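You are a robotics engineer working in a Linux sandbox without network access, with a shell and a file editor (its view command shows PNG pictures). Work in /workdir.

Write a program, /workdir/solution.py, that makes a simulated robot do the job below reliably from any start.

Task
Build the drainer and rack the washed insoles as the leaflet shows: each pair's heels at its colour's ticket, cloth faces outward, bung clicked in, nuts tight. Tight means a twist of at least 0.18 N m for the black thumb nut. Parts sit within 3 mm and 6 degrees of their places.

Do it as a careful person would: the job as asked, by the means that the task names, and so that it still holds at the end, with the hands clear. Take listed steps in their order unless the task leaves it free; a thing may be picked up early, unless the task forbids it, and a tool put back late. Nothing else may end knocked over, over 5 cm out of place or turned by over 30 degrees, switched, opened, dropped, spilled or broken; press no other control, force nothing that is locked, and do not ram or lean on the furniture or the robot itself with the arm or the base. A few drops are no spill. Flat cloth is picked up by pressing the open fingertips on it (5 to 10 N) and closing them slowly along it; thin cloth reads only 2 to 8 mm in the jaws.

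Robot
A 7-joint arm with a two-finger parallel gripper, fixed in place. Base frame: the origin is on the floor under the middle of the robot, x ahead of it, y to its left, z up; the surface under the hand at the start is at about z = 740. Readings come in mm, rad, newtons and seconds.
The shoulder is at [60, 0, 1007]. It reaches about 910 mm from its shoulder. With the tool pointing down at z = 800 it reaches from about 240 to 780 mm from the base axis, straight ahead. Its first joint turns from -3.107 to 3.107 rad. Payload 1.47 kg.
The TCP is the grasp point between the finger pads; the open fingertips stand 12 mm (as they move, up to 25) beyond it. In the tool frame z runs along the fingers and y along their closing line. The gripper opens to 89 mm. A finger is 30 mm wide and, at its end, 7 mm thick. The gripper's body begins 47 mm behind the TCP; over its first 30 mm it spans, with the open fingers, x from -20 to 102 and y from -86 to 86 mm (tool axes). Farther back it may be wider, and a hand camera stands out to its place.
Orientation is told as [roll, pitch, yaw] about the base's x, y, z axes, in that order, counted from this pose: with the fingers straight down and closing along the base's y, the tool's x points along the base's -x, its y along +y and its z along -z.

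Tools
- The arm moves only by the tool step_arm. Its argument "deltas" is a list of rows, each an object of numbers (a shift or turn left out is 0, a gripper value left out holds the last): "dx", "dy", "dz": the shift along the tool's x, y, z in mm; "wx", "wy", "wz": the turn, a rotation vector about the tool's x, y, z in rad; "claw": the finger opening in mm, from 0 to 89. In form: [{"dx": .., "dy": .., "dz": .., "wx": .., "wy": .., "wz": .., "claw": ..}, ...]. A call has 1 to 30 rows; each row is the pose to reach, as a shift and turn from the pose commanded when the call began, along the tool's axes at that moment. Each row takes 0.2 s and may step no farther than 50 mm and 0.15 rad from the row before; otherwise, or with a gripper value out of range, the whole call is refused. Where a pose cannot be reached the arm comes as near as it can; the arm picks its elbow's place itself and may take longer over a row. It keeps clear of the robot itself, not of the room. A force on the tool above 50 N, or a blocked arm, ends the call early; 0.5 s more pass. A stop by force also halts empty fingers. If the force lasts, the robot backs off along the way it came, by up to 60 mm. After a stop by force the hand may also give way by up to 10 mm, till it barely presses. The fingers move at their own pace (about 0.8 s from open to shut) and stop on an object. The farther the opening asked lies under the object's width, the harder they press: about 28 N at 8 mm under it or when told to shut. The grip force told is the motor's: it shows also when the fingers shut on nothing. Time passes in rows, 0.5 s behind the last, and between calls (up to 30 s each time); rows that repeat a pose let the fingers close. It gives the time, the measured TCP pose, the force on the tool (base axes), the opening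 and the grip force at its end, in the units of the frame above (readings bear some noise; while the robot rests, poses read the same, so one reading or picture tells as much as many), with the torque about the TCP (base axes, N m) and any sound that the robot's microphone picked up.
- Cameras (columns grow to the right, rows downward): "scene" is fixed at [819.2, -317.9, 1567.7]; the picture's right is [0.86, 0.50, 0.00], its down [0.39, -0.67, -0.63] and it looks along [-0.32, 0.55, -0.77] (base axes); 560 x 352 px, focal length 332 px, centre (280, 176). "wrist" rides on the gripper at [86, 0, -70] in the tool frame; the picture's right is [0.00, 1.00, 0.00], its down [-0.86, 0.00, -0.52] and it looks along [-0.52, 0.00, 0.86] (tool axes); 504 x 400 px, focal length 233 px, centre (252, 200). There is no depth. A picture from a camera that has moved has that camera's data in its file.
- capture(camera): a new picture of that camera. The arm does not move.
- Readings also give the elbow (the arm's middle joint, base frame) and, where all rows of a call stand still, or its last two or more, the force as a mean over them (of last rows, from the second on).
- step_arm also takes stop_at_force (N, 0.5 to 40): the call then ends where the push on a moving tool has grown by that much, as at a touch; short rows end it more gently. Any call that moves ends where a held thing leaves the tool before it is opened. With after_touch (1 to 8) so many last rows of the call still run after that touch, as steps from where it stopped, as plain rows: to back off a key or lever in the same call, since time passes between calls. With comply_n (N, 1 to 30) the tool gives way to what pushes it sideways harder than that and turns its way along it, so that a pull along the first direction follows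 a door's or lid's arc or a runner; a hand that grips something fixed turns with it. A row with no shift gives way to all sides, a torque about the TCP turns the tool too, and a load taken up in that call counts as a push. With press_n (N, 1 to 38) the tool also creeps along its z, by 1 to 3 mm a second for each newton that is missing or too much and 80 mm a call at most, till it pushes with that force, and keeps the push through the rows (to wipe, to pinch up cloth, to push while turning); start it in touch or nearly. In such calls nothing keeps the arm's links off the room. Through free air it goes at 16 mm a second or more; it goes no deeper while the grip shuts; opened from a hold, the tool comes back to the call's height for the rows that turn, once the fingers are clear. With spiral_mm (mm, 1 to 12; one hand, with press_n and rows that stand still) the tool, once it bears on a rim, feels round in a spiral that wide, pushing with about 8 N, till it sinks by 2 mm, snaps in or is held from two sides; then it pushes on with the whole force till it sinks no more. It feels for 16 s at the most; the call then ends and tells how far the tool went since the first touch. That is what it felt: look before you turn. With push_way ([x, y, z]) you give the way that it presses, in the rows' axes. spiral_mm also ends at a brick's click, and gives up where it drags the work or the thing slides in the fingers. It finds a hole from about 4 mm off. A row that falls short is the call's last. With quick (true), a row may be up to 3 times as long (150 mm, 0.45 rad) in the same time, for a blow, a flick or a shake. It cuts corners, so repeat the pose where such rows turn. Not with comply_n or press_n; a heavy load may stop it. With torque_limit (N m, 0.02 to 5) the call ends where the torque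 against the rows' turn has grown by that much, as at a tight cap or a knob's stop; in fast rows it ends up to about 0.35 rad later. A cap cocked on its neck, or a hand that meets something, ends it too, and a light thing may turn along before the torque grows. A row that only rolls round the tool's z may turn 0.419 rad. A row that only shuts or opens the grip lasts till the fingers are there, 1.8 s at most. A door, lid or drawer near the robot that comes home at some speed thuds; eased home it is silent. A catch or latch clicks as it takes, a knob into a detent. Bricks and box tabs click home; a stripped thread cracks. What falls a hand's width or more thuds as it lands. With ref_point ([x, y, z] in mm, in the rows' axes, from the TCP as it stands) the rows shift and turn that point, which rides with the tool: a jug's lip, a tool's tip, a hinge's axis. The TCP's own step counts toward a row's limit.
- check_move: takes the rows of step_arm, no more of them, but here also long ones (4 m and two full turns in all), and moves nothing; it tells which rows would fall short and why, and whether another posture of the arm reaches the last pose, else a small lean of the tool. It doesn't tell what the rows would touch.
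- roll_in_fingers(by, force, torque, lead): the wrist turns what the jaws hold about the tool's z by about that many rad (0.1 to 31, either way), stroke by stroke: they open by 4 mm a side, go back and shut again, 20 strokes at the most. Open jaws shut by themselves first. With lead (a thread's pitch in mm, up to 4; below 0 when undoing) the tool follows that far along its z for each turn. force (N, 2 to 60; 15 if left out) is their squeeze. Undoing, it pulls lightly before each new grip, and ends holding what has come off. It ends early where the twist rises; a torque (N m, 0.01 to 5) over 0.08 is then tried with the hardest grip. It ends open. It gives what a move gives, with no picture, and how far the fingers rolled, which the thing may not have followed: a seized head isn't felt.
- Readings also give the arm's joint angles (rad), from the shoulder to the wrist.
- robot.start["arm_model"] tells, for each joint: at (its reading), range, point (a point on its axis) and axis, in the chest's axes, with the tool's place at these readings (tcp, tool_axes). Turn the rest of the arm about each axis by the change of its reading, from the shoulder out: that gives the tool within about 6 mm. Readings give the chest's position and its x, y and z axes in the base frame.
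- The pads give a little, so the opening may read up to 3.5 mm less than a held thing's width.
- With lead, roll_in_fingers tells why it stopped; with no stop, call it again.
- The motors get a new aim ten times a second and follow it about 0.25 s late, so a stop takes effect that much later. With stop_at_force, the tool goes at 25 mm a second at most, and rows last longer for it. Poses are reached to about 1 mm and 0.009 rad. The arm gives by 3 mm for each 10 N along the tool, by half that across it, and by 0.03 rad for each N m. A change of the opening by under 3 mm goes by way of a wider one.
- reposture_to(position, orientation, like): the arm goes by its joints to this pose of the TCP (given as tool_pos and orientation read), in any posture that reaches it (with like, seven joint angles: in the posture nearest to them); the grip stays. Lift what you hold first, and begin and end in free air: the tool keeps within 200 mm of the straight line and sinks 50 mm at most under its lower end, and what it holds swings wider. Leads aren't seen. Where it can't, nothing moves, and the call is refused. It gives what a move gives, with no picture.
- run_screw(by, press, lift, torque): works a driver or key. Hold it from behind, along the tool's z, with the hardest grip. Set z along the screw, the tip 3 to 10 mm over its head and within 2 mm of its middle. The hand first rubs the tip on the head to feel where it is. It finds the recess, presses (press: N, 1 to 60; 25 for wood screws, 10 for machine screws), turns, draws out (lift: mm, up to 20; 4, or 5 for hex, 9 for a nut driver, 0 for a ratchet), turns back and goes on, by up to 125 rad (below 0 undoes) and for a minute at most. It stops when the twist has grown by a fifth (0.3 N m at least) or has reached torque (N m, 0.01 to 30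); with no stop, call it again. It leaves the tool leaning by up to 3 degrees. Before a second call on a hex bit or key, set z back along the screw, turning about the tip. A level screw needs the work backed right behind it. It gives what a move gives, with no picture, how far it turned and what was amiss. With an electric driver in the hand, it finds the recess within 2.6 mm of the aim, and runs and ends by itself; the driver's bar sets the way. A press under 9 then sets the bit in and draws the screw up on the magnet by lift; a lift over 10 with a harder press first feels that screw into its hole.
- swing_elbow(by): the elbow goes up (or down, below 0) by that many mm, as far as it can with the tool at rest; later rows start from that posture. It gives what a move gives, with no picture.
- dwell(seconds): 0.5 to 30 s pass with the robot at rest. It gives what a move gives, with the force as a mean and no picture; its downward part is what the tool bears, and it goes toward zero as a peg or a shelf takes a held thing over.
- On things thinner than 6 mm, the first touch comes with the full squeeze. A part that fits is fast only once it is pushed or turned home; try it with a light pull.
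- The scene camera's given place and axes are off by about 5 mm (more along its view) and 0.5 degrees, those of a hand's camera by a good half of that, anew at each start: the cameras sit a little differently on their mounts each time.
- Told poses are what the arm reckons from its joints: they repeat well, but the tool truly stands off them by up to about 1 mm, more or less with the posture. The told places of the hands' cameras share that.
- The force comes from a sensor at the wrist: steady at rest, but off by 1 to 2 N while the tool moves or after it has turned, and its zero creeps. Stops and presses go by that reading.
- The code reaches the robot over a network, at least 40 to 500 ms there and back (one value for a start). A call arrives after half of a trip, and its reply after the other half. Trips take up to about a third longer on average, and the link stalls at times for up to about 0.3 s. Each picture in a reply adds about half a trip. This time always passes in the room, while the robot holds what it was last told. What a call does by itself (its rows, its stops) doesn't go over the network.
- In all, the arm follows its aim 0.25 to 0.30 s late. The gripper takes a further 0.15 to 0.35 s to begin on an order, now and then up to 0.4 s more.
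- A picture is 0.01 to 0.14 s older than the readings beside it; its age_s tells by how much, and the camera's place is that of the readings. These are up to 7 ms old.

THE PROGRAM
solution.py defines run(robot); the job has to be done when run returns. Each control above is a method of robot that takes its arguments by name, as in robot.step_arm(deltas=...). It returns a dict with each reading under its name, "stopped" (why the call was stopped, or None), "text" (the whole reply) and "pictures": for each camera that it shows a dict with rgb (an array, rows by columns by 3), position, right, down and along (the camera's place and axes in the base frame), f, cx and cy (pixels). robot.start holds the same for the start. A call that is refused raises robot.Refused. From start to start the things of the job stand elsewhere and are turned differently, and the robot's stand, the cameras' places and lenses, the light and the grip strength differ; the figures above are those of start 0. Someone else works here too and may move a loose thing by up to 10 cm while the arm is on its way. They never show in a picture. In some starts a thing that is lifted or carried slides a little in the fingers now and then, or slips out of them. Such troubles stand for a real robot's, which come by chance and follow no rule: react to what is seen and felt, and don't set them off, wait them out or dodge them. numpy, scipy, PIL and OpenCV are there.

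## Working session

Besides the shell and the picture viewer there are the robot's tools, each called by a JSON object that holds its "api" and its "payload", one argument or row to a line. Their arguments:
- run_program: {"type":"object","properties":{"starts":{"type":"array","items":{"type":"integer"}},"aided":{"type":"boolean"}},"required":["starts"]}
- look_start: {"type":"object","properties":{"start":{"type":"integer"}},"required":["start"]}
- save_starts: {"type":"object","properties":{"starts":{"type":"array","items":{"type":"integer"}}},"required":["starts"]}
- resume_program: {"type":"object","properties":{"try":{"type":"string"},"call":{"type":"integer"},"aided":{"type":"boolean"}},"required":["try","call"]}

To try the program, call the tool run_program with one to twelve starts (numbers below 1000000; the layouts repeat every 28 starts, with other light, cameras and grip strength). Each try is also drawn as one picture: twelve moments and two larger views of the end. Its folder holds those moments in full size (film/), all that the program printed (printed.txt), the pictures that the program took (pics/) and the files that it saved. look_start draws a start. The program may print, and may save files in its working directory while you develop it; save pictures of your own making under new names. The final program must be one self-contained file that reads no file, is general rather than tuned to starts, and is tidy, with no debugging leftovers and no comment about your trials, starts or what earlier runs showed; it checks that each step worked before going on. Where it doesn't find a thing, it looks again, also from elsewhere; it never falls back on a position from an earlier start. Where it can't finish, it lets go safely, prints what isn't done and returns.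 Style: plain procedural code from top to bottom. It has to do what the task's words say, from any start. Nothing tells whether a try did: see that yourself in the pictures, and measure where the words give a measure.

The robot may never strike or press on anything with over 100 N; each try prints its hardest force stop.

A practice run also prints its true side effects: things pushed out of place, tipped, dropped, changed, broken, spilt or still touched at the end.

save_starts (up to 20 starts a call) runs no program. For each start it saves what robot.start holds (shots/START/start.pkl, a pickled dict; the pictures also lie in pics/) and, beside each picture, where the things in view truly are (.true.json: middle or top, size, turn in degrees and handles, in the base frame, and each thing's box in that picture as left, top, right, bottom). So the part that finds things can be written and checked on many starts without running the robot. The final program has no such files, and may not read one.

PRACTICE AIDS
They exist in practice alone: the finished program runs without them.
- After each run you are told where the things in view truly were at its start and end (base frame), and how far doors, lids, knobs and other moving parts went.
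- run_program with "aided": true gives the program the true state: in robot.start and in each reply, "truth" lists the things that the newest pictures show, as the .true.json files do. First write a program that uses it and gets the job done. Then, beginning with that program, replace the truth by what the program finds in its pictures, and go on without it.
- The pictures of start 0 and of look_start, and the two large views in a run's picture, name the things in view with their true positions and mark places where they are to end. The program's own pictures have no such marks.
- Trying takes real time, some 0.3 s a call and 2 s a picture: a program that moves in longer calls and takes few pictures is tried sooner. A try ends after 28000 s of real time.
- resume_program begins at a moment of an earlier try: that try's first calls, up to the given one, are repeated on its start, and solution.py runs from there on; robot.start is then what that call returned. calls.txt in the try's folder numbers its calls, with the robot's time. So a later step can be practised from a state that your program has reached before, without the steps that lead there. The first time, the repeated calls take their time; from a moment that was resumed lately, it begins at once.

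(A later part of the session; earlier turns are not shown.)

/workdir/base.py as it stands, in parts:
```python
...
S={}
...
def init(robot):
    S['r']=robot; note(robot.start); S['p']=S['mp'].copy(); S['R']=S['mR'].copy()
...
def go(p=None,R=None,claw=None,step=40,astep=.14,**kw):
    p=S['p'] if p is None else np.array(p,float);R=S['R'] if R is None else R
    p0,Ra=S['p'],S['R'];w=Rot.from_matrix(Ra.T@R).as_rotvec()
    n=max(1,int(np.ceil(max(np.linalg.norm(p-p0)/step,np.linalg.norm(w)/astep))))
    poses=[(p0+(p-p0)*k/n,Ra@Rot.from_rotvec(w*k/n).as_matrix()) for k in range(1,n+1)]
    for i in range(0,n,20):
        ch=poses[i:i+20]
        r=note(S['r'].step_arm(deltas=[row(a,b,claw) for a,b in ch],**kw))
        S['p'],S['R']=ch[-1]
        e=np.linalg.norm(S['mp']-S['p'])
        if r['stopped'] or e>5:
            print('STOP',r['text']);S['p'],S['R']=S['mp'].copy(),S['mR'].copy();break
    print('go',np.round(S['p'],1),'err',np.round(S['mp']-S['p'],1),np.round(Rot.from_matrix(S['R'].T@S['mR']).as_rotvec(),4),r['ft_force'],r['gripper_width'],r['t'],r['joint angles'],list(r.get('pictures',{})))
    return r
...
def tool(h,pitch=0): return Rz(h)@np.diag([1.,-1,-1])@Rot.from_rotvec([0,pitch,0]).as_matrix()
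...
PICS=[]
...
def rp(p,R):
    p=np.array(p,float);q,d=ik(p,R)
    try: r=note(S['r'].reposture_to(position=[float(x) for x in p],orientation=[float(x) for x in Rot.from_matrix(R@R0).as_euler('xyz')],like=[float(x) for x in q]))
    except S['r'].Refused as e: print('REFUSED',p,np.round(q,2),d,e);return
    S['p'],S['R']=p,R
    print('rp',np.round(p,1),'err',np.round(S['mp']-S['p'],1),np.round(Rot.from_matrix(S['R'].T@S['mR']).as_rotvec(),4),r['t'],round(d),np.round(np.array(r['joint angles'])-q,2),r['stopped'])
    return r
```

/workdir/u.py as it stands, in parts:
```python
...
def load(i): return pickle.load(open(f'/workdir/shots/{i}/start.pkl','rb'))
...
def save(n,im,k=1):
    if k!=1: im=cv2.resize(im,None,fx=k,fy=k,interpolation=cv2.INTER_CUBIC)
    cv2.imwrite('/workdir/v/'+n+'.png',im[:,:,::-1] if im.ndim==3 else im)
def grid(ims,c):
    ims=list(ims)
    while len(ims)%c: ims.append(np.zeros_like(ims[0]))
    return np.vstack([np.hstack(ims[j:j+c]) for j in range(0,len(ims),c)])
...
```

{"api": "run_program", "payload": {
  "starts": [0,2,3,6],
  "aided": true
}}

```text
start 0: the program ran to its end; ended at 12 s after 12 calls; force stops 0; side effects: none; picture: runs/008_start0/film.png
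truly, at the start (base frame, mm): drainer pan middle [506.0, 375.0, 824.0], turned 44.0 degrees; slotted comb middle [704.0, 305.0, 764.0], turned -127.0 degrees; slotted comb middle [698.0, 207.0, 764.0], turned 45.0 degrees; washed grey insole middle [217.0, 515.0, 792.0], turned -31.0 degrees; washed grey insole middle [145.0, 558.0, 792.0], turned -31.0 degrees; grey ticket middle [525.0, -5.0, 764.0], turned -46.0 degrees; washed blue insole middle [265.0, 486.0, 791.0], turned -31.0 degrees; washed blue insole middle [97.0, 587.0, 791.0], turned -31.0 degrees; blue ticket middle [463.0, 58.0, 764.0], turned -46.0 degrees; washed orange insole middle [169.0, 544.0, 789.0], turned -31.0 degrees; washed orange insole middle [241.0, 500.0, 789.0], turned -31.0 degrees; orange ticket middle [556.0, -36.0, 764.0], turned -46.0 degrees; washed purple insole middle [121.0, 573.0, 788.0], turned -31.0 degrees; washed purple insole middle [193.0, 529.0, 788.0], turned -31.0 degrees; purple ticket middle [494.0, 27.0, 764.0], turned -46.0 degrees; carrying handle middle [692.0, 131.0, 746.0], turned 46.0 degrees
truly, at the end (base frame, mm): drainer pan middle [506.0, 375.0, 824.0], turned 44.0 degrees; slotted comb middle [704.0, 305.0, 764.0], turned -127.0 degrees; slotted comb middle [698.0, 207.0, 764.0], turned 45.0 degrees; washed grey insole middle [217.0, 515.0, 792.0], turned -31.0 degrees; washed grey insole middle [145.0, 558.0, 792.0], turned -31.0 degrees; grey ticket middle [525.0, -5.0, 764.0], turned -46.0 degrees; washed blue insole middle [265.0, 486.0, 791.0], turned -31.0 degrees; washed blue insole middle [97.0, 587.0, 791.0], turned -31.0 degrees; blue ticket middle [463.0, 58.0, 764.0], turned -46.0 degrees; washed orange insole middle [169.0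, 544.0, 789.0], turned -31.0 degrees; washed orange insole middle [241.0, 500.0, 789.0], turned -31.0 degrees; orange ticket middle [556.0, -36.0, 764.0], turned -46.0 degrees; washed purple insole middle [121.0, 573.0, 788.0], turned -31.0 degrees; washed purple insole middle [193.0, 529.0, 788.0], turned -31.0 degrees; purple ticket middle [494.0, 27.0, 764.0], turned -46.0 degrees; carrying handle middle [692.0, 131.0, 746.0], turned 46.0 degrees
ok

start 2: the program ran to its end; ended at 17 s after 12 calls; force stops 0; side effects: none; picture: runs/008_start2/film.png
truly, at the start (base frame, mm): drainer pan middle [264.0, 413.0, 824.0], turned -45.0 degrees; slotted comb middle [434.0, 303.0, 764.0], turned 51.0 degrees; slotted comb middle [496.0, 242.0, 764.0], turned 58.0 degrees; washed grey insole middle [76.0, 661.0, 792.0], turned -29.0 degrees; washed grey insole middle [3.0, 702.0, 792.0], turned -29.0 degrees; grey ticket middle [409.0, 92.0, 764.0], turned -47.0 degrees; washed blue insole middle [125.0, 633.0, 791.0], turned -29.0 degrees; washed blue insole middle [-46.0, 729.0, 791.0], turned -29.0 degrees; blue ticket middle [349.0, 156.0, 764.0], turned -47.0 degrees; washed orange insole middle [27.0, 688.0, 789.0], turned -29.0 degrees; washed orange insole middle [101.0, 647.0, 789.0], turned -29.0 degrees; orange ticket middle [439.0, 60.0, 764.0], turned -47.0 degrees; washed purple insole middle [-21.0, 715.0, 788.0], turned -29.0 degrees; washed purple insole middle [52.0, 674.0, 788.0], turned -29.0 degrees; purple ticket middle [379.0, 124.0, 764.0], turned -47.0 degrees; carrying handle middle [609.0, 436.0, 746.0], turned -41.0 degrees
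truly, at the end (base frame, mm): drainer pan middle [264.0, 413.0, 824.0], turned -45.0 degrees; slotted comb middle [434.0, 303.0, 764.0], turned 51.0 degrees; slotted comb middle [496.0, 242.0, 764.0], turned 58.0 degrees; washed grey insole middle [76.0, 661.0, 792.0], turned -29.0 degrees; washed grey insole middle [3.0, 702.0, 792.0], turned -29.0 degrees; grey ticket middle [409.0, 92.0, 764.0], turned -47.0 degrees; washed blue insole middle [125.0, 633.0, 791.0], turned -29.0 degrees; washed blue insole middle [-46.0, 729.0, 791.0], turned -29.0 degrees; blue ticket middle [349.0, 156.0, 764.0], turned -47.0 degrees; washed orange insole middle [27.0, 688.0, 789.0], turned -29.0 degrees; washed orange insole middle [101.0, 647.0, 789.0], turned -29.0 degrees; orange ticket middle [439.0, 60.0, 764.0], turned -47.0 degrees; washed purple insole middle [-21.0, 715.0, 788.0], turned -29.0 degrees; washed purple insole middle [52.0, 674.0, 788.0], turned -29.0 degrees; purple ticket middle [379.0, 124.0, 764.0], turned -47.0 degrees; carrying handle middle [609.0, 436.0, 746.0], turned -41.0 degrees
ok

start 3: the program ran to its end; ended at 14 s after 12 calls; force stops 0; side effects: none; picture: runs/008_start3/film.png
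truly, at the start (base frame, mm): drainer pan middle [410.0, 291.0, 824.0], turned -44.0 degrees; slotted comb middle [617.0, 181.0, 764.0], turned 48.0 degrees; slotted comb middle [646.0, 151.0, 764.0], turned 45.0 degrees; washed grey insole middle [289.0, 561.0, 792.0], turned -35.0 degrees; washed grey insole middle [220.0, 609.0, 792.0], turned -35.0 degrees; grey ticket middle [533.0, 11.0, 764.0], turned -45.0 degrees; washed blue insole middle [334.0, 528.0, 791.0], turned -35.0 degrees; washed blue insole middle [174.0, 641.0, 791.0], turned -35.0 degrees; blue ticket middle [470.0, 73.0, 764.0], turned -45.0 degrees; washed orange insole middle [243.0, 593.0, 789.0], turned -35.0 degrees; washed orange insole middle [312.0, 545.0, 789.0], turned -35.0 degrees; orange ticket middle [564.0, -20.0, 764.0], turned -45.0 degrees; washed purple insole middle [197.0, 625.0, 788.0], turned -35.0 degrees; washed purple insole middle [266.0, 577.0, 788.0], turned -35.0 degrees; purple ticket middle [501.0, 42.0, 764.0], turned -45.0 degrees; carrying handle middle [770.0, 275.0, 746.0], turned -43.0 degrees
truly, at the end (base frame, mm): drainer pan middle [410.0, 291.0, 824.0], turned -44.0 degrees; slotted comb middle [617.0, 181.0, 764.0], turned 48.0 degrees; slotted comb middle [646.0, 151.0, 764.0], turned 45.0 degrees; washed grey insole middle [289.0, 561.0, 792.0], turned -35.0 degrees; washed grey insole middle [220.0, 609.0, 792.0], turned -35.0 degrees; grey ticket middle [533.0, 11.0, 764.0], turned -45.0 degrees; washed blue insole middle [334.0, 528.0, 791.0], turned -35.0 degrees; washed blue insole middle [174.0, 641.0, 791.0], turned -35.0 degrees; blue ticket middle [470.0, 73.0, 764.0], turned -45.0 degrees; washed orange insole middle [243.0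, 593.0, 789.0], turned -35.0 degrees; washed orange insole middle [312.0, 545.0, 789.0], turned -35.0 degrees; orange ticket middle [564.0, -20.0, 764.0], turned -45.0 degrees; washed purple insole middle [197.0, 625.0, 788.0], turned -35.0 degrees; washed purple insole middle [266.0, 577.0, 788.0], turned -35.0 degrees; purple ticket middle [501.0, 42.0, 764.0], turned -45.0 degrees; carrying handle middle [770.0, 275.0, 746.0], turned -43.0 degrees
ok

start 6: the program ran to its end; ended at 13 s after 12 calls; force stops 0; side effects: none; picture: runs/008_start6/film.png
truly, at the start (base frame, mm): drainer pan middle [484.0, -44.0, 824.0], turned 179.0 degrees; slotted comb middle [254.0, -67.0, 764.0], turned 91.0 degrees; slotted comb middle [706.0, -494.0, 764.0], turned 11.0 degrees; washed grey insole middle [457.0, 270.0, 792.0], turned -72.0 degrees; washed grey insole middle [432.0, 350.0, 792.0], turned -72.0 degrees; grey ticket middle [317.0, -335.0, 764.0], turned -85.0 degrees; washed blue insole middle [474.0, 217.0, 791.0], turned -72.0 degrees; washed blue insole middle [415.0, 404.0, 791.0], turned -72.0 degrees; blue ticket middle [309.0, -247.0, 764.0], turned -85.0 degrees; washed orange insole middle [440.0, 324.0, 789.0], turned -72.0 degrees; washed orange insole middle [466.0, 244.0, 789.0], turned -72.0 degrees; orange ticket middle [322.0, -379.0, 764.0], turned -85.0 degrees; washed purple insole middle [423.0, 377.0, 788.0], turned -72.0 degrees; washed purple insole middle [449.0, 297.0, 788.0], turned -72.0 degrees; purple ticket middle [313.0, -291.0, 764.0], turned -85.0 degrees; carrying handle middle [585.0, -287.0, 746.0], turned -4.0 degrees
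truly, at the end (base frame, mm): drainer pan middle [484.0, -44.0, 824.0], turned 179.0 degrees; slotted comb middle [254.0, -67.0, 764.0], turned 91.0 degrees; slotted comb middle [706.0, -494.0, 764.0], turned 11.0 degrees; washed grey insole middle [457.0, 270.0, 792.0], turned -72.0 degrees; washed grey insole middle [432.0, 350.0, 792.0], turned -72.0 degrees; grey ticket middle [317.0, -335.0, 764.0], turned -85.0 degrees; washed blue insole middle [474.0, 217.0, 791.0], turned -72.0 degrees; washed blue insole middle [415.0, 404.0, 791.0], turned -72.0 degrees; blue ticket middle [309.0, -247.0, 764.0], turned -85.0 degrees; washed orange insole middle [440.0, 324.0, 789.0], turned -72.0 degrees; washed orange insole middle [466.0, 244.0, 789.0], turned -72.0 degrees; orange ticket middle [322.0, -379.0, 764.0], turned -85.0 degrees; washed purple insole middle [423.0, 377.0, 788.0], turned -72.0 degrees; washed purple insole middle [449.0, 297.0, 788.0], turned -72.0 degrees; purple ticket middle [313.0, -291.0, 764.0], turned -85.0 degrees; carrying handle middle [585.0, -287.0, 746.0], turned -4.0 degrees
ok
```

```bash
cd /workdir && python -c "
import pickle
from u import *
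P,T=pickle.load(open('runs/008_start0/pics.pkl','rb'))
print([p['tag'] for p in P]);print(set(t['name'] for t in T))
for t in T:
    if 'insole' not in t['name'] and 'ticket' not in t['name']: print(t)
save('a',grid([p['rgb'] for p in P if p['tag'] in('survey','start_wrist')],3))
save('b',P[-1]['rgb'][200:340,220:420],6)
" | sort -u | cut -c1-250 | head -30
```

```text
['start_scene', 'start_wrist', 'survey', 'survey', 'survey', 'survey', 'survey', 'scene']
{'name': 'carrying handle', 'centre': [692.0, 131.0, 746.0], 'size': [304.0, 26.0, 12.0], 'yaw': 46.0, 'tilt': 0, 'foot_top_z': [740.0, 752.0]}
{'name': 'drainer pan', 'centre': [506.0, 375.0, 824.0], 'size': [304.0, 288.0, 169.0], 'yaw': 44.0, 'tilt': 0, 'foot_top_z': [740.0, 909.0]}
{'name': 'slotted comb', 'centre': [698.0, 207.0, 764.0], 'size': [238.0, 14.0, 48.0], 'yaw': 45.0, 'tilt': 0, 'foot_top_z': [740.0, 788.0]}
{'name': 'slotted comb', 'centre': [704.0, 305.0, 764.0], 'size': [238.0, 14.0, 48.0], 'yaw': -127.0, 'tilt': 0, 'foot_top_z': [740.0, 788.0]}
{'washed grey insole', 'purple ticket', 'washed blue insole', 'carrying handle', 'washed purple insole', 'drainer pan', 'slotted comb', 'washed orange insole', 'orange ticket', 'blue ticket', 'grey ticket'}
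```

View /workdir/v/a.png

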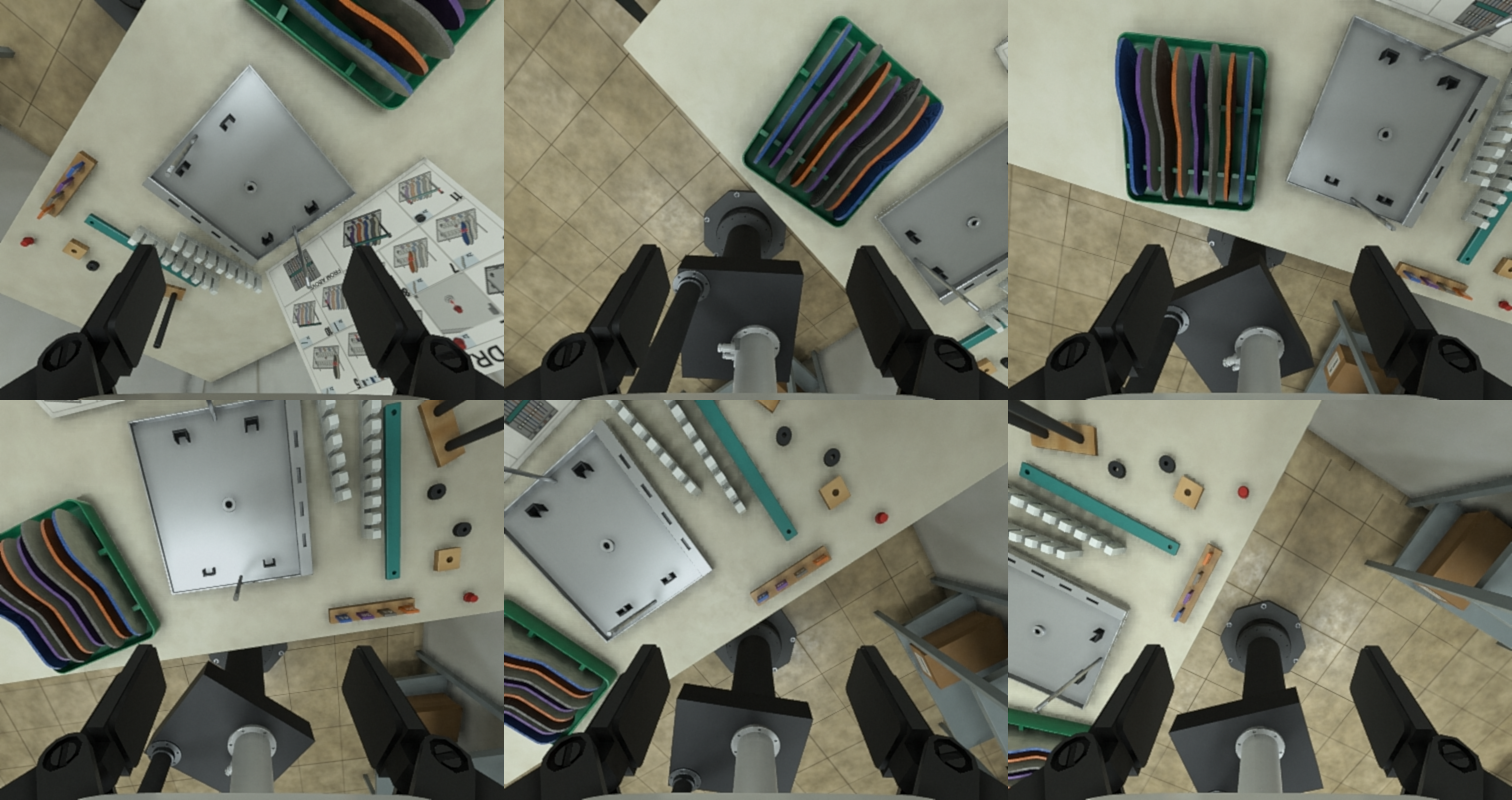

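View /workdir/v/b.png

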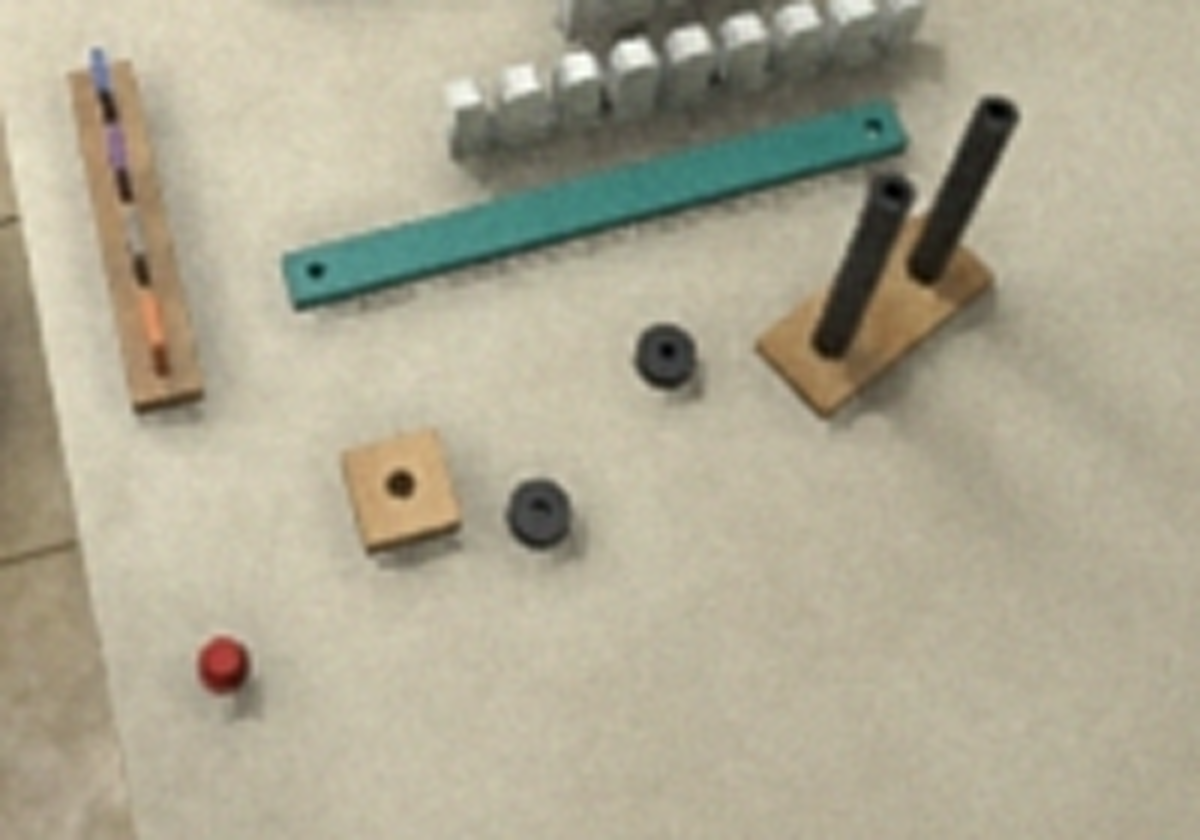

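```bash
cd /workdir && cat > ex2.py <<'EOF'
def run(robot):
    init(robot)
    T={}
    def shot(tag):
        r=robot.capture(camera='wrist');p=r['pictures']['wrist'];p['tag']=tag;p['tp']=S['mp'];p['tR']=S['mR'];p['w']=S['last']['gripper_width'];PICS.append(p)
        for t in r.get('truth',[]): T[str(t)]=t
    p=robot.start['pictures']['wrist']
    p['tag']='start';p['tp']=S['mp'];p['tR']=S['mR'];p['w']=S['last']['gripper_width'];PICS.append(p)
    az0=np.arctan2(S['p'][1],S['p'][0]-60)
    go(np.r_[S['p'][:2],1130],claw=89)
    for da,pi,r in ((.8,.45,470),(.35,.45,470),(-.1,.45,470),(-.55,.45,470),(-1.0,.45,470),(-.6,.8,520),(-.15,.8,520),(.3,.8,520)):
        a=az0+da
        rp([60+r*np.cos(a),r*np.sin(a),1130 if pi<.5 else 1080],tool(a,pi));shot('survey')
    pan=[t for t in T.values() if 'pan' in t['name']][0];c=np.array(pan['centre'][:2]);a=np.arctan2(c[1],c[0]-60)
    for h in (2.2,.75,-.75,-2.2):
        rp(np.r_[c+70*np.array([np.cos(a+h),np.sin(a+h)]),980],tool(a+h));shot('high')
    rp(np.r_[c,980],tool(a-2.36))
    for h in (-2.36,-.79,.79,2.36):
        rp(np.r_[c,885],tool(a+h));shot('low')
    rp(np.r_[c,1000],tool(a+h))
    ins=[t for t in T.values() if 'insole' in t['name']];c=np.mean([t['centre'][:2] for t in ins],0);y=np.radians(ins[0]['yaw'])
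    for s in (100,0,-100):
        q=c+s*np.array([np.cos(y),np.sin(y)])-70*np.array([-np.sin(y),np.cos(y)])
        rp(np.r_[q,970],tool(y+np.pi/2,.35));shot('crate')
    pickle.dump((PICS,list(T.values())),open('pics.pkl','wb'))
EOF
cat base.py ex2.py | sed "s/^    print('go'/    #/; s/^    print('rp'/    #/; s/^    print({k:v/    #/" > solution.py
```

```text
(no output)
```

{"api": "run_program", "payload": {
  "starts": [0,1,2,3,4,5,6,7,8,9,10,11],
  "aided": true
}}

```text
start 0: the program ran to its end; ended at 48 s after 41 calls; force stops 0; side effects: none; picture: runs/009_start0/film.png
truly, at the start (base frame, mm): drainer pan middle [506.0, 375.0, 824.0], turned 44.0 degrees; slotted comb middle [704.0, 305.0, 764.0], turned -127.0 degrees; slotted comb middle [698.0, 207.0, 764.0], turned 45.0 degrees; washed grey insole middle [217.0, 515.0, 792.0], turned -31.0 degrees; washed grey insole middle [145.0, 558.0, 792.0], turned -31.0 degrees; grey ticket middle [525.0, -5.0, 764.0], turned -46.0 degrees; washed blue insole middle [265.0, 486.0, 791.0], turned -31.0 degrees; washed blue insole middle [97.0, 587.0, 791.0], turned -31.0 degrees; blue ticket middle [463.0, 58.0, 764.0], turned -46.0 degrees; washed orange insole middle [169.0, 544.0, 789.0], turned -31.0 degrees; washed orange insole middle [241.0, 500.0, 789.0], turned -31.0 degrees; orange ticket middle [556.0, -36.0, 764.0], turned -46.0 degrees; washed purple insole middle [121.0, 573.0, 788.0], turned -31.0 degrees; washed purple insole middle [193.0, 529.0, 788.0], turned -31.0 degrees; purple ticket middle [494.0, 27.0, 764.0], turned -46.0 degrees; carrying handle middle [692.0, 131.0, 746.0], turned 46.0 degrees
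truly, at the end (base frame, mm): drainer pan middle [506.0, 375.0, 824.0], turned 44.0 degrees; slotted comb middle [704.0, 305.0, 764.0], turned -127.0 degrees; slotted comb middle [698.0, 207.0, 764.0], turned 45.0 degrees; washed grey insole middle [217.0, 515.0, 792.0], turned -31.0 degrees; washed grey insole middle [145.0, 558.0, 792.0], turned -31.0 degrees; grey ticket middle [525.0, -5.0, 764.0], turned -46.0 degrees; washed blue insole middle [265.0, 486.0, 791.0], turned -31.0 degrees; washed blue insole middle [97.0, 587.0, 791.0], turned -31.0 degrees; blue ticket middle [463.0, 58.0, 764.0], turned -46.0 degrees; washed orange insole middle [169.0, 544.0, 789.0], turned -31.0 degrees; washed orange insole middle [241.0, 500.0, 789.0], turned -31.0 degrees; orange ticket middle [556.0, -36.0, 764.0], turned -46.0 degrees; washed purple insole middle [121.0, 573.0, 788.0], turned -31.0 degrees; washed purple insole middle [193.0, 529.0, 788.0], turned -31.0 degrees; purple ticket middle [494.0, 27.0, 764.0], turned -46.0 degrees; carrying handle middle [692.0, 131.0, 746.0], turned 46.0 degrees

start 1: the program ran to its end; ended at 51 s after 41 calls; force stops 0; side effects: none; picture: runs/009_start1/film.png
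truly, at the start (base frame, mm): drainer pan middle [483.0, -4.0, 824.0], turned -90.0 degrees; slotted comb middle [512.0, -204.0, 764.0], turned 4.0 degrees; slotted comb middle [509.0, -270.0, 764.0], turned 14.0 degrees; washed grey insole middle [524.0, 273.0, 792.0], turned -86.0 degrees; washed grey insole middle [518.0, 357.0, 792.0], turned -86.0 degrees; grey ticket middle [316.0, -311.0, 764.0], turned -90.0 degrees; washed blue insole middle [527.0, 217.0, 791.0], turned -86.0 degrees; washed blue insole middle [515.0, 413.0, 791.0], turned -86.0 degrees; blue ticket middle [316.0, -223.0, 764.0], turned -90.0 degrees; washed orange insole middle [520.0, 329.0, 789.0], turned -86.0 degrees; washed orange insole middle [525.0, 245.0, 789.0], turned -86.0 degrees; orange ticket middle [317.0, -355.0, 764.0], turned -90.0 degrees; washed purple insole middle [516.0, 385.0, 788.0], turned -86.0 degrees; washed purple insole middle [522.0, 301.0, 788.0], turned -86.0 degrees; purple ticket middle [316.0, -267.0, 764.0], turned -90.0 degrees; carrying handle middle [676.0, -412.0, 746.0], turned -93.0 degrees
truly, at the end (base frame, mm): drainer pan middle [483.0, -4.0, 824.0], turned -90.0 degrees; slotted comb middle [512.0, -204.0, 764.0], turned 4.0 degrees; slotted comb middle [509.0, -270.0, 764.0], turned 14.0 degrees; washed grey insole middle [524.0, 273.0, 792.0], turned -86.0 degrees; washed grey insole middle [518.0, 357.0, 792.0], turned -86.0 degrees; washed blue insole middle [527.0, 217.0, 791.0], turned -86.0 degrees; washed blue insole middle [515.0, 413.0, 791.0], turned -86.0 degrees; washed orange insole middle [520.0, 329.0, 789.0], turned -86.0 degrees; washed orange insole middle [525.0, 245.0, 789.0], turned -86.0 degrees; washed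 purple insole middle [516.0, 385.0, 788.0], turned -86.0 degrees; washed purple insole middle [522.0, 301.0, 788.0], turned -86.0 degrees; carrying handle middle [676.0, -412.0, 746.0], turned -93.0 degrees; handle post middle [543.0, -365.0, 817.0], turned -100.0 degrees; handle post middle [602.0, -376.0, 817.0], turned -100.0 degrees; rinse tub middle [521.0, 315.0, 760.0], turned -86.0 degrees

start 2: the program ran to its end; ended at 62 s after 41 calls; force stops 0; side effects: none; picture: runs/009_start2/film.png
truly, at the start (base frame, mm): drainer pan middle [264.0, 413.0, 824.0], turned -45.0 degrees; slotted comb middle [434.0, 303.0, 764.0], turned 51.0 degrees; slotted comb middle [496.0, 242.0, 764.0], turned 58.0 degrees; washed grey insole middle [76.0, 661.0, 792.0], turned -29.0 degrees; washed grey insole middle [3.0, 702.0, 792.0], turned -29.0 degrees; grey ticket middle [409.0, 92.0, 764.0], turned -47.0 degrees; washed blue insole middle [125.0, 633.0, 791.0], turned -29.0 degrees; washed blue insole middle [-46.0, 729.0, 791.0], turned -29.0 degrees; blue ticket middle [349.0, 156.0, 764.0], turned -47.0 degrees; washed orange insole middle [27.0, 688.0, 789.0], turned -29.0 degrees; washed orange insole middle [101.0, 647.0, 789.0], turned -29.0 degrees; orange ticket middle [439.0, 60.0, 764.0], turned -47.0 degrees; washed purple insole middle [-21.0, 715.0, 788.0], turned -29.0 degrees; washed purple insole middle [52.0, 674.0, 788.0], turned -29.0 degrees; purple ticket middle [379.0, 124.0, 764.0], turned -47.0 degrees; carrying handle middle [609.0, 436.0, 746.0], turned -41.0 degrees
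truly, at the end (base frame, mm): drainer pan middle [264.0, 413.0, 824.0], turned -45.0 degrees; slotted comb middle [434.0, 303.0, 764.0], turned 51.0 degrees; slotted comb middle [496.0, 242.0, 764.0], turned 58.0 degrees; washed grey insole middle [76.0, 661.0, 792.0], turned -29.0 degrees; washed grey insole middle [3.0, 702.0, 792.0], turned -29.0 degrees; grey ticket middle [409.0, 92.0, 764.0], turned -47.0 degrees; washed blue insole middle [125.0, 633.0, 791.0], turned -29.0 degrees; washed blue insole middle [-46.0, 729.0, 791.0], turned -29.0 degrees; blue ticket middle [349.0, 156.0, 764.0], turned -47.0 degrees; washed orange insole middle [27.0, 688.0, 789.0], turned -29.0 degrees; washed orange insole middle [101.0, 647.0, 789.0], turned -29.0 degrees; orange ticket middle [439.0, 60.0, 764.0], turned -47.0 degrees; washed purple insole middle [-21.0, 715.0, 788.0], turned -29.0 degrees; washed purple insole middle [52.0, 674.0, 788.0], turned -29.0 degrees; purple ticket middle [379.0, 124.0, 764.0], turned -47.0 degrees; carrying handle middle [609.0, 436.0, 746.0], turned -41.0 degrees

start 3: the program ran to its end; ended at 50 s after 41 calls; force stops 0; side effects: none; picture: runs/009_start3/film.png
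truly, at the start (base frame, mm): drainer pan middle [410.0, 291.0, 824.0], turned -44.0 degrees; slotted comb middle [617.0, 181.0, 764.0], turned 48.0 degrees; slotted comb middle [646.0, 151.0, 764.0], turned 45.0 degrees; washed grey insole middle [289.0, 561.0, 792.0], turned -35.0 degrees; washed grey insole middle [220.0, 609.0, 792.0], turned -35.0 degrees; grey ticket middle [533.0, 11.0, 764.0], turned -45.0 degrees; washed blue insole middle [334.0, 528.0, 791.0], turned -35.0 degrees; washed blue insole middle [174.0, 641.0, 791.0], turned -35.0 degrees; blue ticket middle [470.0, 73.0, 764.0], turned -45.0 degrees; washed orange insole middle [243.0, 593.0, 789.0], turned -35.0 degrees; washed orange insole middle [312.0, 545.0, 789.0], turned -35.0 degrees; orange ticket middle [564.0, -20.0, 764.0], turned -45.0 degrees; washed purple insole middle [197.0, 625.0, 788.0], turned -35.0 degrees; washed purple insole middle [266.0, 577.0, 788.0], turned -35.0 degrees; purple ticket middle [501.0, 42.0, 764.0], turned -45.0 degrees; carrying handle middle [770.0, 275.0, 746.0], turned -43.0 degrees
truly, at the end (base frame, mm): drainer pan middle [410.0, 291.0, 824.0], turned -44.0 degrees; slotted comb middle [617.0, 181.0, 764.0], turned 48.0 degrees; slotted comb middle [646.0, 151.0, 764.0], turned 45.0 degrees; washed grey insole middle [289.0, 561.0, 792.0], turned -35.0 degrees; washed grey insole middle [220.0, 609.0, 792.0], turned -35.0 degrees; grey ticket middle [533.0, 11.0, 764.0], turned -45.0 degrees; washed blue insole middle [334.0, 528.0, 791.0], turned -35.0 degrees; washed blue insole middle [174.0, 641.0, 791.0], turned -35.0 degrees; blue ticket middle [470.0, 73.0, 764.0], turned -45.0 degrees; washed orange insole middle [243.0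, 593.0, 789.0], turned -35.0 degrees; washed orange insole middle [312.0, 545.0, 789.0], turned -35.0 degrees; orange ticket middle [564.0, -20.0, 764.0], turned -45.0 degrees; washed purple insole middle [197.0, 625.0, 788.0], turned -35.0 degrees; washed purple insole middle [266.0, 577.0, 788.0], turned -35.0 degrees; purple ticket middle [501.0, 42.0, 764.0], turned -45.0 degrees; carrying handle middle [770.0, 275.0, 746.0], turned -43.0 degrees

start 4: the program ran to its end; ended at 52 s after 41 calls; force stops 0; side effects: none; picture: runs/009_start4/film.png
truly, at the start (base frame, mm): drainer pan middle [371.0, 318.0, 824.0], turned -44.0 degrees; slotted comb middle [561.0, 229.0, 764.0], turned 45.0 degrees; slotted comb middle [554.0, 440.0, 764.0], turned 111.0 degrees; washed grey insole middle [174.0, 554.0, 792.0], turned -48.0 degrees; washed grey insole middle [117.0, 616.0, 792.0], turned -48.0 degrees; grey ticket middle [507.0, -1.0, 764.0], turned -44.0 degrees; washed blue insole middle [212.0, 513.0, 791.0], turned -48.0 degrees; washed blue insole middle [79.0, 658.0, 791.0], turned -48.0 degrees; blue ticket middle [444.0, 60.0, 764.0], turned -44.0 degrees; washed orange insole middle [136.0, 596.0, 789.0], turned -48.0 degrees; washed orange insole middle [193.0, 534.0, 789.0], turned -48.0 degrees; orange ticket middle [539.0, -32.0, 764.0], turned -44.0 degrees; washed purple insole middle [98.0, 637.0, 788.0], turned -48.0 degrees; washed purple insole middle [155.0, 575.0, 788.0], turned -48.0 degrees; purple ticket middle [476.0, 29.0, 764.0], turned -44.0 degrees; carrying handle middle [654.0, 200.0, 746.0], turned 33.0 degrees
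truly, at the end (base frame, mm): drainer pan middle [371.0, 318.0, 824.0], turned -44.0 degrees; slotted comb middle [561.0, 229.0, 764.0], turned 45.0 degrees; slotted comb middle [554.0, 440.0, 764.0], turned 111.0 degrees; washed grey insole middle [174.0, 554.0, 792.0], turned -48.0 degrees; washed grey insole middle [117.0, 616.0, 792.0], turned -48.0 degrees; washed blue insole middle [212.0, 513.0, 791.0], turned -48.0 degrees; washed blue insole middle [79.0, 658.0, 791.0], turned -48.0 degrees; washed orange insole middle [136.0, 596.0, 789.0], turned -48.0 degrees; washed orange insole middle [193.0, 534.0, 789.0], turned -48.0 degrees; washed purple insole middle [98.0, 637.0, 788.0], turned -48.0 degrees; washed purple insole middle [155.0, 575.0, 788.0], turned -48.0 degrees; carrying handle middle [654.0, 200.0, 746.0], turned 33.0 degrees; handle post middle [774.0, 146.0, 817.0], turned -58.0 degrees; handle post middle [825.0, 178.0, 817.0], turned -58.0 degrees; black thumb nut middle [852.0, 72.0, 746.0], turned -165.0 degrees; rinse tub middle [146.0, 585.0, 760.0], turned -48.0 degrees

start 5: the program ran to its end; ended at 54 s after 41 calls; force stops 0; side effects: none; picture: runs/009_start5/film.png
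truly, at the start (base frame, mm): drainer pan middle [411.0, 350.0, 824.0], turned -44.0 degrees; slotted comb middle [602.0, 256.0, 764.0], turned 49.0 degrees; slotted comb middle [641.0, 221.0, 764.0], turned 42.0 degrees; washed grey insole middle [180.0, 524.0, 792.0], turned -59.0 degrees; washed grey insole middle [136.0, 595.0, 792.0], turned -59.0 degrees; grey ticket middle [500.0, 43.0, 764.0], turned -57.0 degrees; washed blue insole middle [209.0, 476.0, 791.0], turned -59.0 degrees; washed blue insole middle [107.0, 643.0, 791.0], turned -59.0 degrees; blue ticket middle [452.0, 117.0, 764.0], turned -57.0 degrees; washed orange insole middle [151.0, 571.0, 789.0], turned -59.0 degrees; washed orange insole middle [195.0, 500.0, 789.0], turned -59.0 degrees; orange ticket middle [524.0, 6.0, 764.0], turned -57.0 degrees; washed purple insole middle [122.0, 619.0, 788.0], turned -59.0 degrees; washed purple insole middle [166.0, 548.0, 788.0], turned -59.0 degrees; purple ticket middle [476.0, 80.0, 764.0], turned -57.0 degrees; carrying handle middle [725.0, 242.0, 746.0], turned 44.0 degrees
truly, at the end (base frame, mm): drainer pan middle [411.0, 350.0, 824.0], turned -44.0 degrees; slotted comb middle [602.0, 256.0, 764.0], turned 49.0 degrees; slotted comb middle [641.0, 221.0, 764.0], turned 42.0 degrees; washed grey insole middle [180.0, 524.0, 792.0], turned -59.0 degrees; washed grey insole middle [136.0, 595.0, 792.0], turned -59.0 degrees; grey ticket middle [500.0, 43.0, 764.0], turned -57.0 degrees; washed blue insole middle [209.0, 476.0, 791.0], turned -59.0 degrees; washed blue insole middle [107.0, 643.0, 791.0], turned -59.0 degrees; blue ticket middle [452.0, 117.0, 764.0], turned -57.0 degrees; washed orange insole middle [151.0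, 571.0, 789.0], turned -59.0 degrees; washed orange insole middle [195.0, 500.0, 789.0], turned -59.0 degrees; orange ticket middle [524.0, 6.0, 764.0], turned -57.0 degrees; washed purple insole middle [122.0, 619.0, 788.0], turned -59.0 degrees; washed purple insole middle [166.0, 548.0, 788.0], turned -59.0 degrees; purple ticket middle [476.0, 80.0, 764.0], turned -57.0 degrees; carrying handle middle [725.0, 242.0, 746.0], turned 44.0 degrees

start 6: the program ran to its end; ended at 50 s after 41 calls; force stops 0; side effects: none; picture: runs/009_start6/film.png
truly, at the start (base frame, mm): drainer pan middle [484.0, -44.0, 824.0], turned 179.0 degrees; slotted comb middle [254.0, -67.0, 764.0], turned 91.0 degrees; slotted comb middle [706.0, -494.0, 764.0], turned 11.0 degrees; washed grey insole middle [457.0, 270.0, 792.0], turned -72.0 degrees; washed grey insole middle [432.0, 350.0, 792.0], turned -72.0 degrees; grey ticket middle [317.0, -335.0, 764.0], turned -85.0 degrees; washed blue insole middle [474.0, 217.0, 791.0], turned -72.0 degrees; washed blue insole middle [415.0, 404.0, 791.0], turned -72.0 degrees; blue ticket middle [309.0, -247.0, 764.0], turned -85.0 degrees; washed orange insole middle [440.0, 324.0, 789.0], turned -72.0 degrees; washed orange insole middle [466.0, 244.0, 789.0], turned -72.0 degrees; orange ticket middle [322.0, -379.0, 764.0], turned -85.0 degrees; washed purple insole middle [423.0, 377.0, 788.0], turned -72.0 degrees; washed purple insole middle [449.0, 297.0, 788.0], turned -72.0 degrees; purple ticket middle [313.0, -291.0, 764.0], turned -85.0 degrees; carrying handle middle [585.0, -287.0, 746.0], turned -4.0 degrees
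truly, at the end (base frame, mm): drainer pan middle [484.0, -44.0, 824.0], turned 179.0 degrees; slotted comb middle [254.0, -67.0, 764.0], turned 91.0 degrees; slotted comb middle [706.0, -494.0, 764.0], turned 11.0 degrees; washed grey insole middle [457.0, 270.0, 792.0], turned -72.0 degrees; washed grey insole middle [432.0, 350.0, 792.0], turned -72.0 degrees; grey ticket middle [317.0, -335.0, 764.0], turned -85.0 degrees; washed blue insole middle [474.0, 217.0, 791.0], turned -72.0 degrees; washed blue insole middle [415.0, 404.0, 791.0], turned -72.0 degrees; blue ticket middle [309.0, -247.0, 764.0], turned -85.0 degrees; washed orange insole middle [440.0, 324.0, 789.0], turned -72.0 degrees; washed orange insole middle [466.0, 244.0, 789.0], turned -72.0 degrees; orange ticket middle [322.0, -379.0, 764.0], turned -85.0 degrees; washed purple insole middle [423.0, 377.0, 788.0], turned -72.0 degrees; washed purple insole middle [449.0, 297.0, 788.0], turned -72.0 degrees; purple ticket middle [313.0, -291.0, 764.0], turned -85.0 degrees; carrying handle middle [585.0, -287.0, 746.0], turned -4.0 degrees

start 7: the program ran to its end; ended at 56 s after 41 calls; force stops 0; side effects: none; picture: runs/009_start7/film.png
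truly, at the start (base frame, mm): drainer pan middle [405.0, 39.0, 824.0], turned -89.0 degrees; slotted comb middle [495.0, -150.0, 764.0], turned 0.0 degrees; slotted comb middle [438.0, -197.0, 764.0], turned -3.0 degrees; washed grey insole middle [480.0, 349.0, 792.0], turned -102.0 degrees; washed grey insole middle [497.0, 431.0, 792.0], turned -102.0 degrees; grey ticket middle [276.0, -293.0, 764.0], turned -91.0 degrees; washed blue insole middle [468.0, 294.0, 791.0], turned -102.0 degrees; washed blue insole middle [509.0, 486.0, 791.0], turned -102.0 degrees; washed orange insole middle [491.0, 404.0, 789.0], turned -102.0 degrees; washed orange insole middle [474.0, 322.0, 789.0], turned -102.0 degrees; orange ticket middle [275.0, -337.0, 764.0], turned -91.0 degrees; washed purple insole middle [503.0, 459.0, 788.0], turned -102.0 degrees; washed purple insole middle [485.0, 377.0, 788.0], turned -102.0 degrees; carrying handle middle [489.0, -267.0, 746.0], turned 2.0 degrees; handle post middle [495.0, -353.0, 817.0], turned -76.0 degrees; handle post middle [553.0, -338.0, 817.0], turned -76.0 degrees
truly, at the end (base frame, mm): drainer pan middle [405.0, 39.0, 824.0], turned -89.0 degrees; slotted comb middle [495.0, -150.0, 764.0], turned 0.0 degrees; slotted comb middle [438.0, -197.0, 764.0], turned -3.0 degrees; washed grey insole middle [480.0, 349.0, 792.0], turned -102.0 degrees; washed grey insole middle [497.0, 431.0, 792.0], turned -102.0 degrees; grey ticket middle [276.0, -293.0, 764.0], turned -91.0 degrees; washed blue insole middle [468.0, 294.0, 791.0], turned -102.0 degrees; washed blue insole middle [509.0, 486.0, 791.0], turned -102.0 degrees; washed orange insole middle [491.0, 404.0, 789.0], turned -102.0 degrees; washed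 orange insole middle [474.0, 322.0, 789.0], turned -102.0 degrees; orange ticket middle [275.0, -337.0, 764.0], turned -91.0 degrees; washed purple insole middle [503.0, 459.0, 788.0], turned -102.0 degrees; washed purple insole middle [485.0, 377.0, 788.0], turned -102.0 degrees; carrying handle middle [489.0, -267.0, 746.0], turned 2.0 degrees; handle post middle [495.0, -353.0, 817.0], turned -76.0 degrees; handle post middle [553.0, -338.0, 817.0], turned -76.0 degrees

start 8: the program ran to its end; ended at 50 s after 41 calls; force stops 0; side effects: none; picture: runs/009_start8/film.png
truly, at the start (base frame, mm): drainer pan middle [514.0, -51.0, 824.0], turned -9.0 degrees; slotted comb middle [563.0, -251.0, 764.0], turned -3.0 degrees; slotted comb middle [575.0, -296.0, 764.0], turned -3.0 degrees; washed grey insole middle [461.0, 251.0, 792.0], turned -91.0 degrees; washed grey insole middle [463.0, 335.0, 792.0], turned -91.0 degrees; grey ticket middle [346.0, -348.0, 764.0], turned -91.0 degrees; washed blue insole middle [460.0, 195.0, 791.0], turned -91.0 degrees; washed blue insole middle [464.0, 391.0, 791.0], turned -91.0 degrees; blue ticket middle [348.0, -260.0, 764.0], turned -91.0 degrees; washed orange insole middle [462.0, 307.0, 789.0], turned -91.0 degrees; washed orange insole middle [460.0, 223.0, 789.0], turned -91.0 degrees; orange ticket middle [345.0, -392.0, 764.0], turned -91.0 degrees; washed purple insole middle [464.0, 363.0, 788.0], turned -91.0 degrees; washed purple insole middle [462.0, 279.0, 788.0], turned -91.0 degrees; purple ticket middle [347.0, -304.0, 764.0], turned -91.0 degrees; carrying handle middle [542.0, -354.0, 746.0], turned 2.0 degrees
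truly, at the end (base frame, mm): drainer pan middle [514.0, -51.0, 824.0], turned -9.0 degrees; slotted comb middle [563.0, -251.0, 764.0], turned -3.0 degrees; slotted comb middle [575.0, -296.0, 764.0], turned -3.0 degrees; washed grey insole middle [461.0, 251.0, 792.0], turned -91.0 degrees; washed grey insole middle [463.0, 335.0, 792.0], turned -91.0 degrees; grey ticket middle [346.0, -348.0, 764.0], turned -91.0 degrees; washed blue insole middle [460.0, 195.0, 791.0], turned -91.0 degrees; washed blue insole middle [464.0, 391.0, 791.0], turned -91.0 degrees; blue ticket middle [348.0, -260.0, 764.0], turned -91.0 degrees; washed orange insole middle [462.0, 307.0, 789.0], turned -91.0 degrees; washed orange insole middle [460.0, 223.0, 789.0], turned -91.0 degrees; orange ticket middle [345.0, -392.0, 764.0], turned -91.0 degrees; washed purple insole middle [464.0, 363.0, 788.0], turned -91.0 degrees; washed purple insole middle [462.0, 279.0, 788.0], turned -91.0 degrees; purple ticket middle [347.0, -304.0, 764.0], turned -91.0 degrees; carrying handle middle [542.0, -354.0, 746.0], turned 2.0 degrees

start 9: the program ran to its end; ended at 51 s after 41 calls; force stops 0; side effects: none; picture: runs/009_start9/film.png
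truly, at the start (base frame, mm): drainer pan middle [399.0, 325.0, 824.0], turned -42.0 degrees; slotted comb middle [581.0, 217.0, 764.0], turned 47.0 degrees; slotted comb middle [596.0, 173.0, 764.0], turned 45.0 degrees; washed grey insole middle [208.0, 587.0, 792.0], turned -16.0 degrees; washed grey insole middle [127.0, 611.0, 792.0], turned -16.0 degrees; grey ticket middle [527.0, 7.0, 764.0], turned -43.0 degrees; washed blue insole middle [262.0, 571.0, 791.0], turned -16.0 degrees; washed blue insole middle [74.0, 627.0, 791.0], turned -16.0 degrees; blue ticket middle [463.0, 67.0, 764.0], turned -43.0 degrees; washed orange insole middle [154.0, 603.0, 789.0], turned -16.0 degrees; washed orange insole middle [235.0, 579.0, 789.0], turned -16.0 degrees; orange ticket middle [559.0, -23.0, 764.0], turned -43.0 degrees; washed purple insole middle [101.0, 619.0, 788.0], turned -16.0 degrees; washed purple insole middle [181.0, 595.0, 788.0], turned -16.0 degrees; purple ticket middle [495.0, 37.0, 764.0], turned -43.0 degrees; carrying handle middle [676.0, 196.0, 746.0], turned 46.0 degrees
truly, at the end (base frame, mm): drainer pan middle [399.0, 325.0, 824.0], turned -42.0 degrees; slotted comb middle [581.0, 217.0, 764.0], turned 47.0 degrees; slotted comb middle [596.0, 173.0, 764.0], turned 45.0 degrees; washed grey insole middle [208.0, 587.0, 792.0], turned -16.0 degrees; washed grey insole middle [127.0, 611.0, 792.0], turned -16.0 degrees; grey ticket middle [527.0, 7.0, 764.0], turned -43.0 degrees; washed blue insole middle [262.0, 571.0, 791.0], turned -16.0 degrees; washed blue insole middle [74.0, 627.0, 791.0], turned -16.0 degrees; blue ticket middle [463.0, 67.0, 764.0], turned -43.0 degrees; washed orange insole middle [154.0, 603.0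, 789.0], turned -16.0 degrees; washed orange insole middle [235.0, 579.0, 789.0], turned -16.0 degrees; orange ticket middle [559.0, -23.0, 764.0], turned -43.0 degrees; washed purple insole middle [101.0, 619.0, 788.0], turned -16.0 degrees; washed purple insole middle [181.0, 595.0, 788.0], turned -16.0 degrees; purple ticket middle [495.0, 37.0, 764.0], turned -43.0 degrees; carrying handle middle [676.0, 196.0, 746.0], turned 46.0 degrees

start 10: the program ran to its end; ended at 47 s after 41 calls; force stops 0; side effects: none; picture: runs/009_start10/film.png
truly, at the start (base frame, mm): drainer pan middle [393.0, 399.0, 824.0], turned -46.0 degrees; slotted comb middle [554.0, 254.0, 764.0], turned -132.0 degrees; slotted comb middle [567.0, 211.0, 764.0], turned 46.0 degrees; washed grey insole middle [221.0, 632.0, 792.0], turned -45.0 degrees; washed grey insole middle [162.0, 691.0, 792.0], turned -45.0 degrees; grey ticket middle [465.0, 53.0, 764.0], turned -43.0 degrees; washed blue insole middle [261.0, 592.0, 791.0], turned -45.0 degrees; washed blue insole middle [122.0, 730.0, 791.0], turned -45.0 degrees; blue ticket middle [401.0, 113.0, 764.0], turned -43.0 degrees; washed orange insole middle [182.0, 671.0, 789.0], turned -45.0 degrees; washed orange insole middle [241.0, 612.0, 789.0], turned -45.0 degrees; orange ticket middle [497.0, 23.0, 764.0], turned -43.0 degrees; washed purple insole middle [142.0, 711.0, 788.0], turned -45.0 degrees; washed purple insole middle [202.0, 651.0, 788.0], turned -45.0 degrees; purple ticket middle [433.0, 83.0, 764.0], turned -43.0 degrees; carrying handle middle [638.0, 218.0, 746.0], turned 43.0 degrees
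truly, at the end (base frame, mm): drainer pan middle [393.0, 399.0, 824.0], turned -46.0 degrees; slotted comb middle [554.0, 254.0, 764.0], turned -132.0 degrees; slotted comb middle [567.0, 211.0, 764.0], turned 46.0 degrees; washed grey insole middle [221.0, 632.0, 792.0], turned -45.0 degrees; washed grey insole middle [162.0, 691.0, 792.0], turned -45.0 degrees; washed blue insole middle [261.0, 592.0, 791.0], turned -45.0 degrees; washed blue insole middle [122.0, 730.0, 791.0], turned -45.0 degrees; washed orange insole middle [182.0, 671.0, 789.0], turned -45.0 degrees; washed orange insole middle [241.0, 612.0, 789.0], turned -45.0 degrees; washed purple insole middle [142.0, 711.0, 788.0], turned -45.0 degrees; washed purple insole middle [202.0, 651.0, 788.0], turned -45.0 degrees; carrying handle middle [638.0, 218.0, 746.0], turned 43.0 degrees; handle post middle [768.0, 241.0, 817.0], turned -40.0 degrees; handle post middle [807.0, 287.0, 817.0], turned -40.0 degrees; drain bung middle [599.0, 3.0, 758.0], turned -35.0 degrees; black thumb nut middle [623.0, 110.0, 746.0], turned -25.0 degrees

start 11: the program ran to its end; ended at 49 s after 41 calls; force stops 0; side effects: none; picture: runs/009_start11/film.png
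truly, at the start (base frame, mm): drainer pan middle [536.0, -81.0, 824.0], turned 176.0 degrees; slotted comb middle [299.0, -457.0, 764.0], turned -87.0 degrees; slotted comb middle [584.0, -292.0, 764.0], turned -12.0 degrees; washed grey insole middle [495.0, 215.0, 792.0], turned -75.0 degrees; washed grey insole middle [473.0, 296.0, 792.0], turned -75.0 degrees; grey ticket middle [343.0, -347.0, 764.0], turned -90.0 degrees; washed blue insole middle [509.0, 161.0, 791.0], turned -75.0 degrees; washed blue insole middle [459.0, 350.0, 791.0], turned -75.0 degrees; blue ticket middle [343.0, -259.0, 764.0], turned -90.0 degrees; washed orange insole middle [481.0, 269.0, 789.0], turned -75.0 degrees; washed orange insole middle [502.0, 188.0, 789.0], turned -75.0 degrees; orange ticket middle [343.0, -391.0, 764.0], turned -90.0 degrees; washed purple insole middle [466.0, 323.0, 788.0], turned -75.0 degrees; washed purple insole middle [488.0, 242.0, 788.0], turned -75.0 degrees; purple ticket middle [343.0, -303.0, 764.0], turned -90.0 degrees; carrying handle middle [532.0, -363.0, 746.0], turned 0.0 degrees
truly, at the end (base frame, mm): drainer pan middle [536.0, -81.0, 824.0], turned 176.0 degrees; slotted comb middle [299.0, -457.0, 764.0], turned -87.0 degrees; slotted comb middle [584.0, -292.0, 764.0], turned -12.0 degrees; washed grey insole middle [495.0, 215.0, 792.0], turned -75.0 degrees; washed grey insole middle [473.0, 296.0, 792.0], turned -75.0 degrees; washed blue insole middle [509.0, 161.0, 791.0], turned -75.0 degrees; washed blue insole middle [459.0, 350.0, 791.0], turned -75.0 degrees; washed orange insole middle [481.0, 269.0, 789.0], turned -75.0 degrees; washed orange insole middle [502.0, 188.0, 789.0], turned -75.0 degrees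; washed purple insole middle [466.0, 323.0, 788.0], turned -75.0 degrees; washed purple insole middle [488.0, 242.0, 788.0], turned -75.0 degrees; carrying handle middle [532.0, -363.0, 746.0], turned 0.0 degrees; handle post middle [657.0, -434.0, 817.0], turned -99.0 degrees; rinse tub middle [484.0, 255.0, 760.0], turned -75.0 degrees
```

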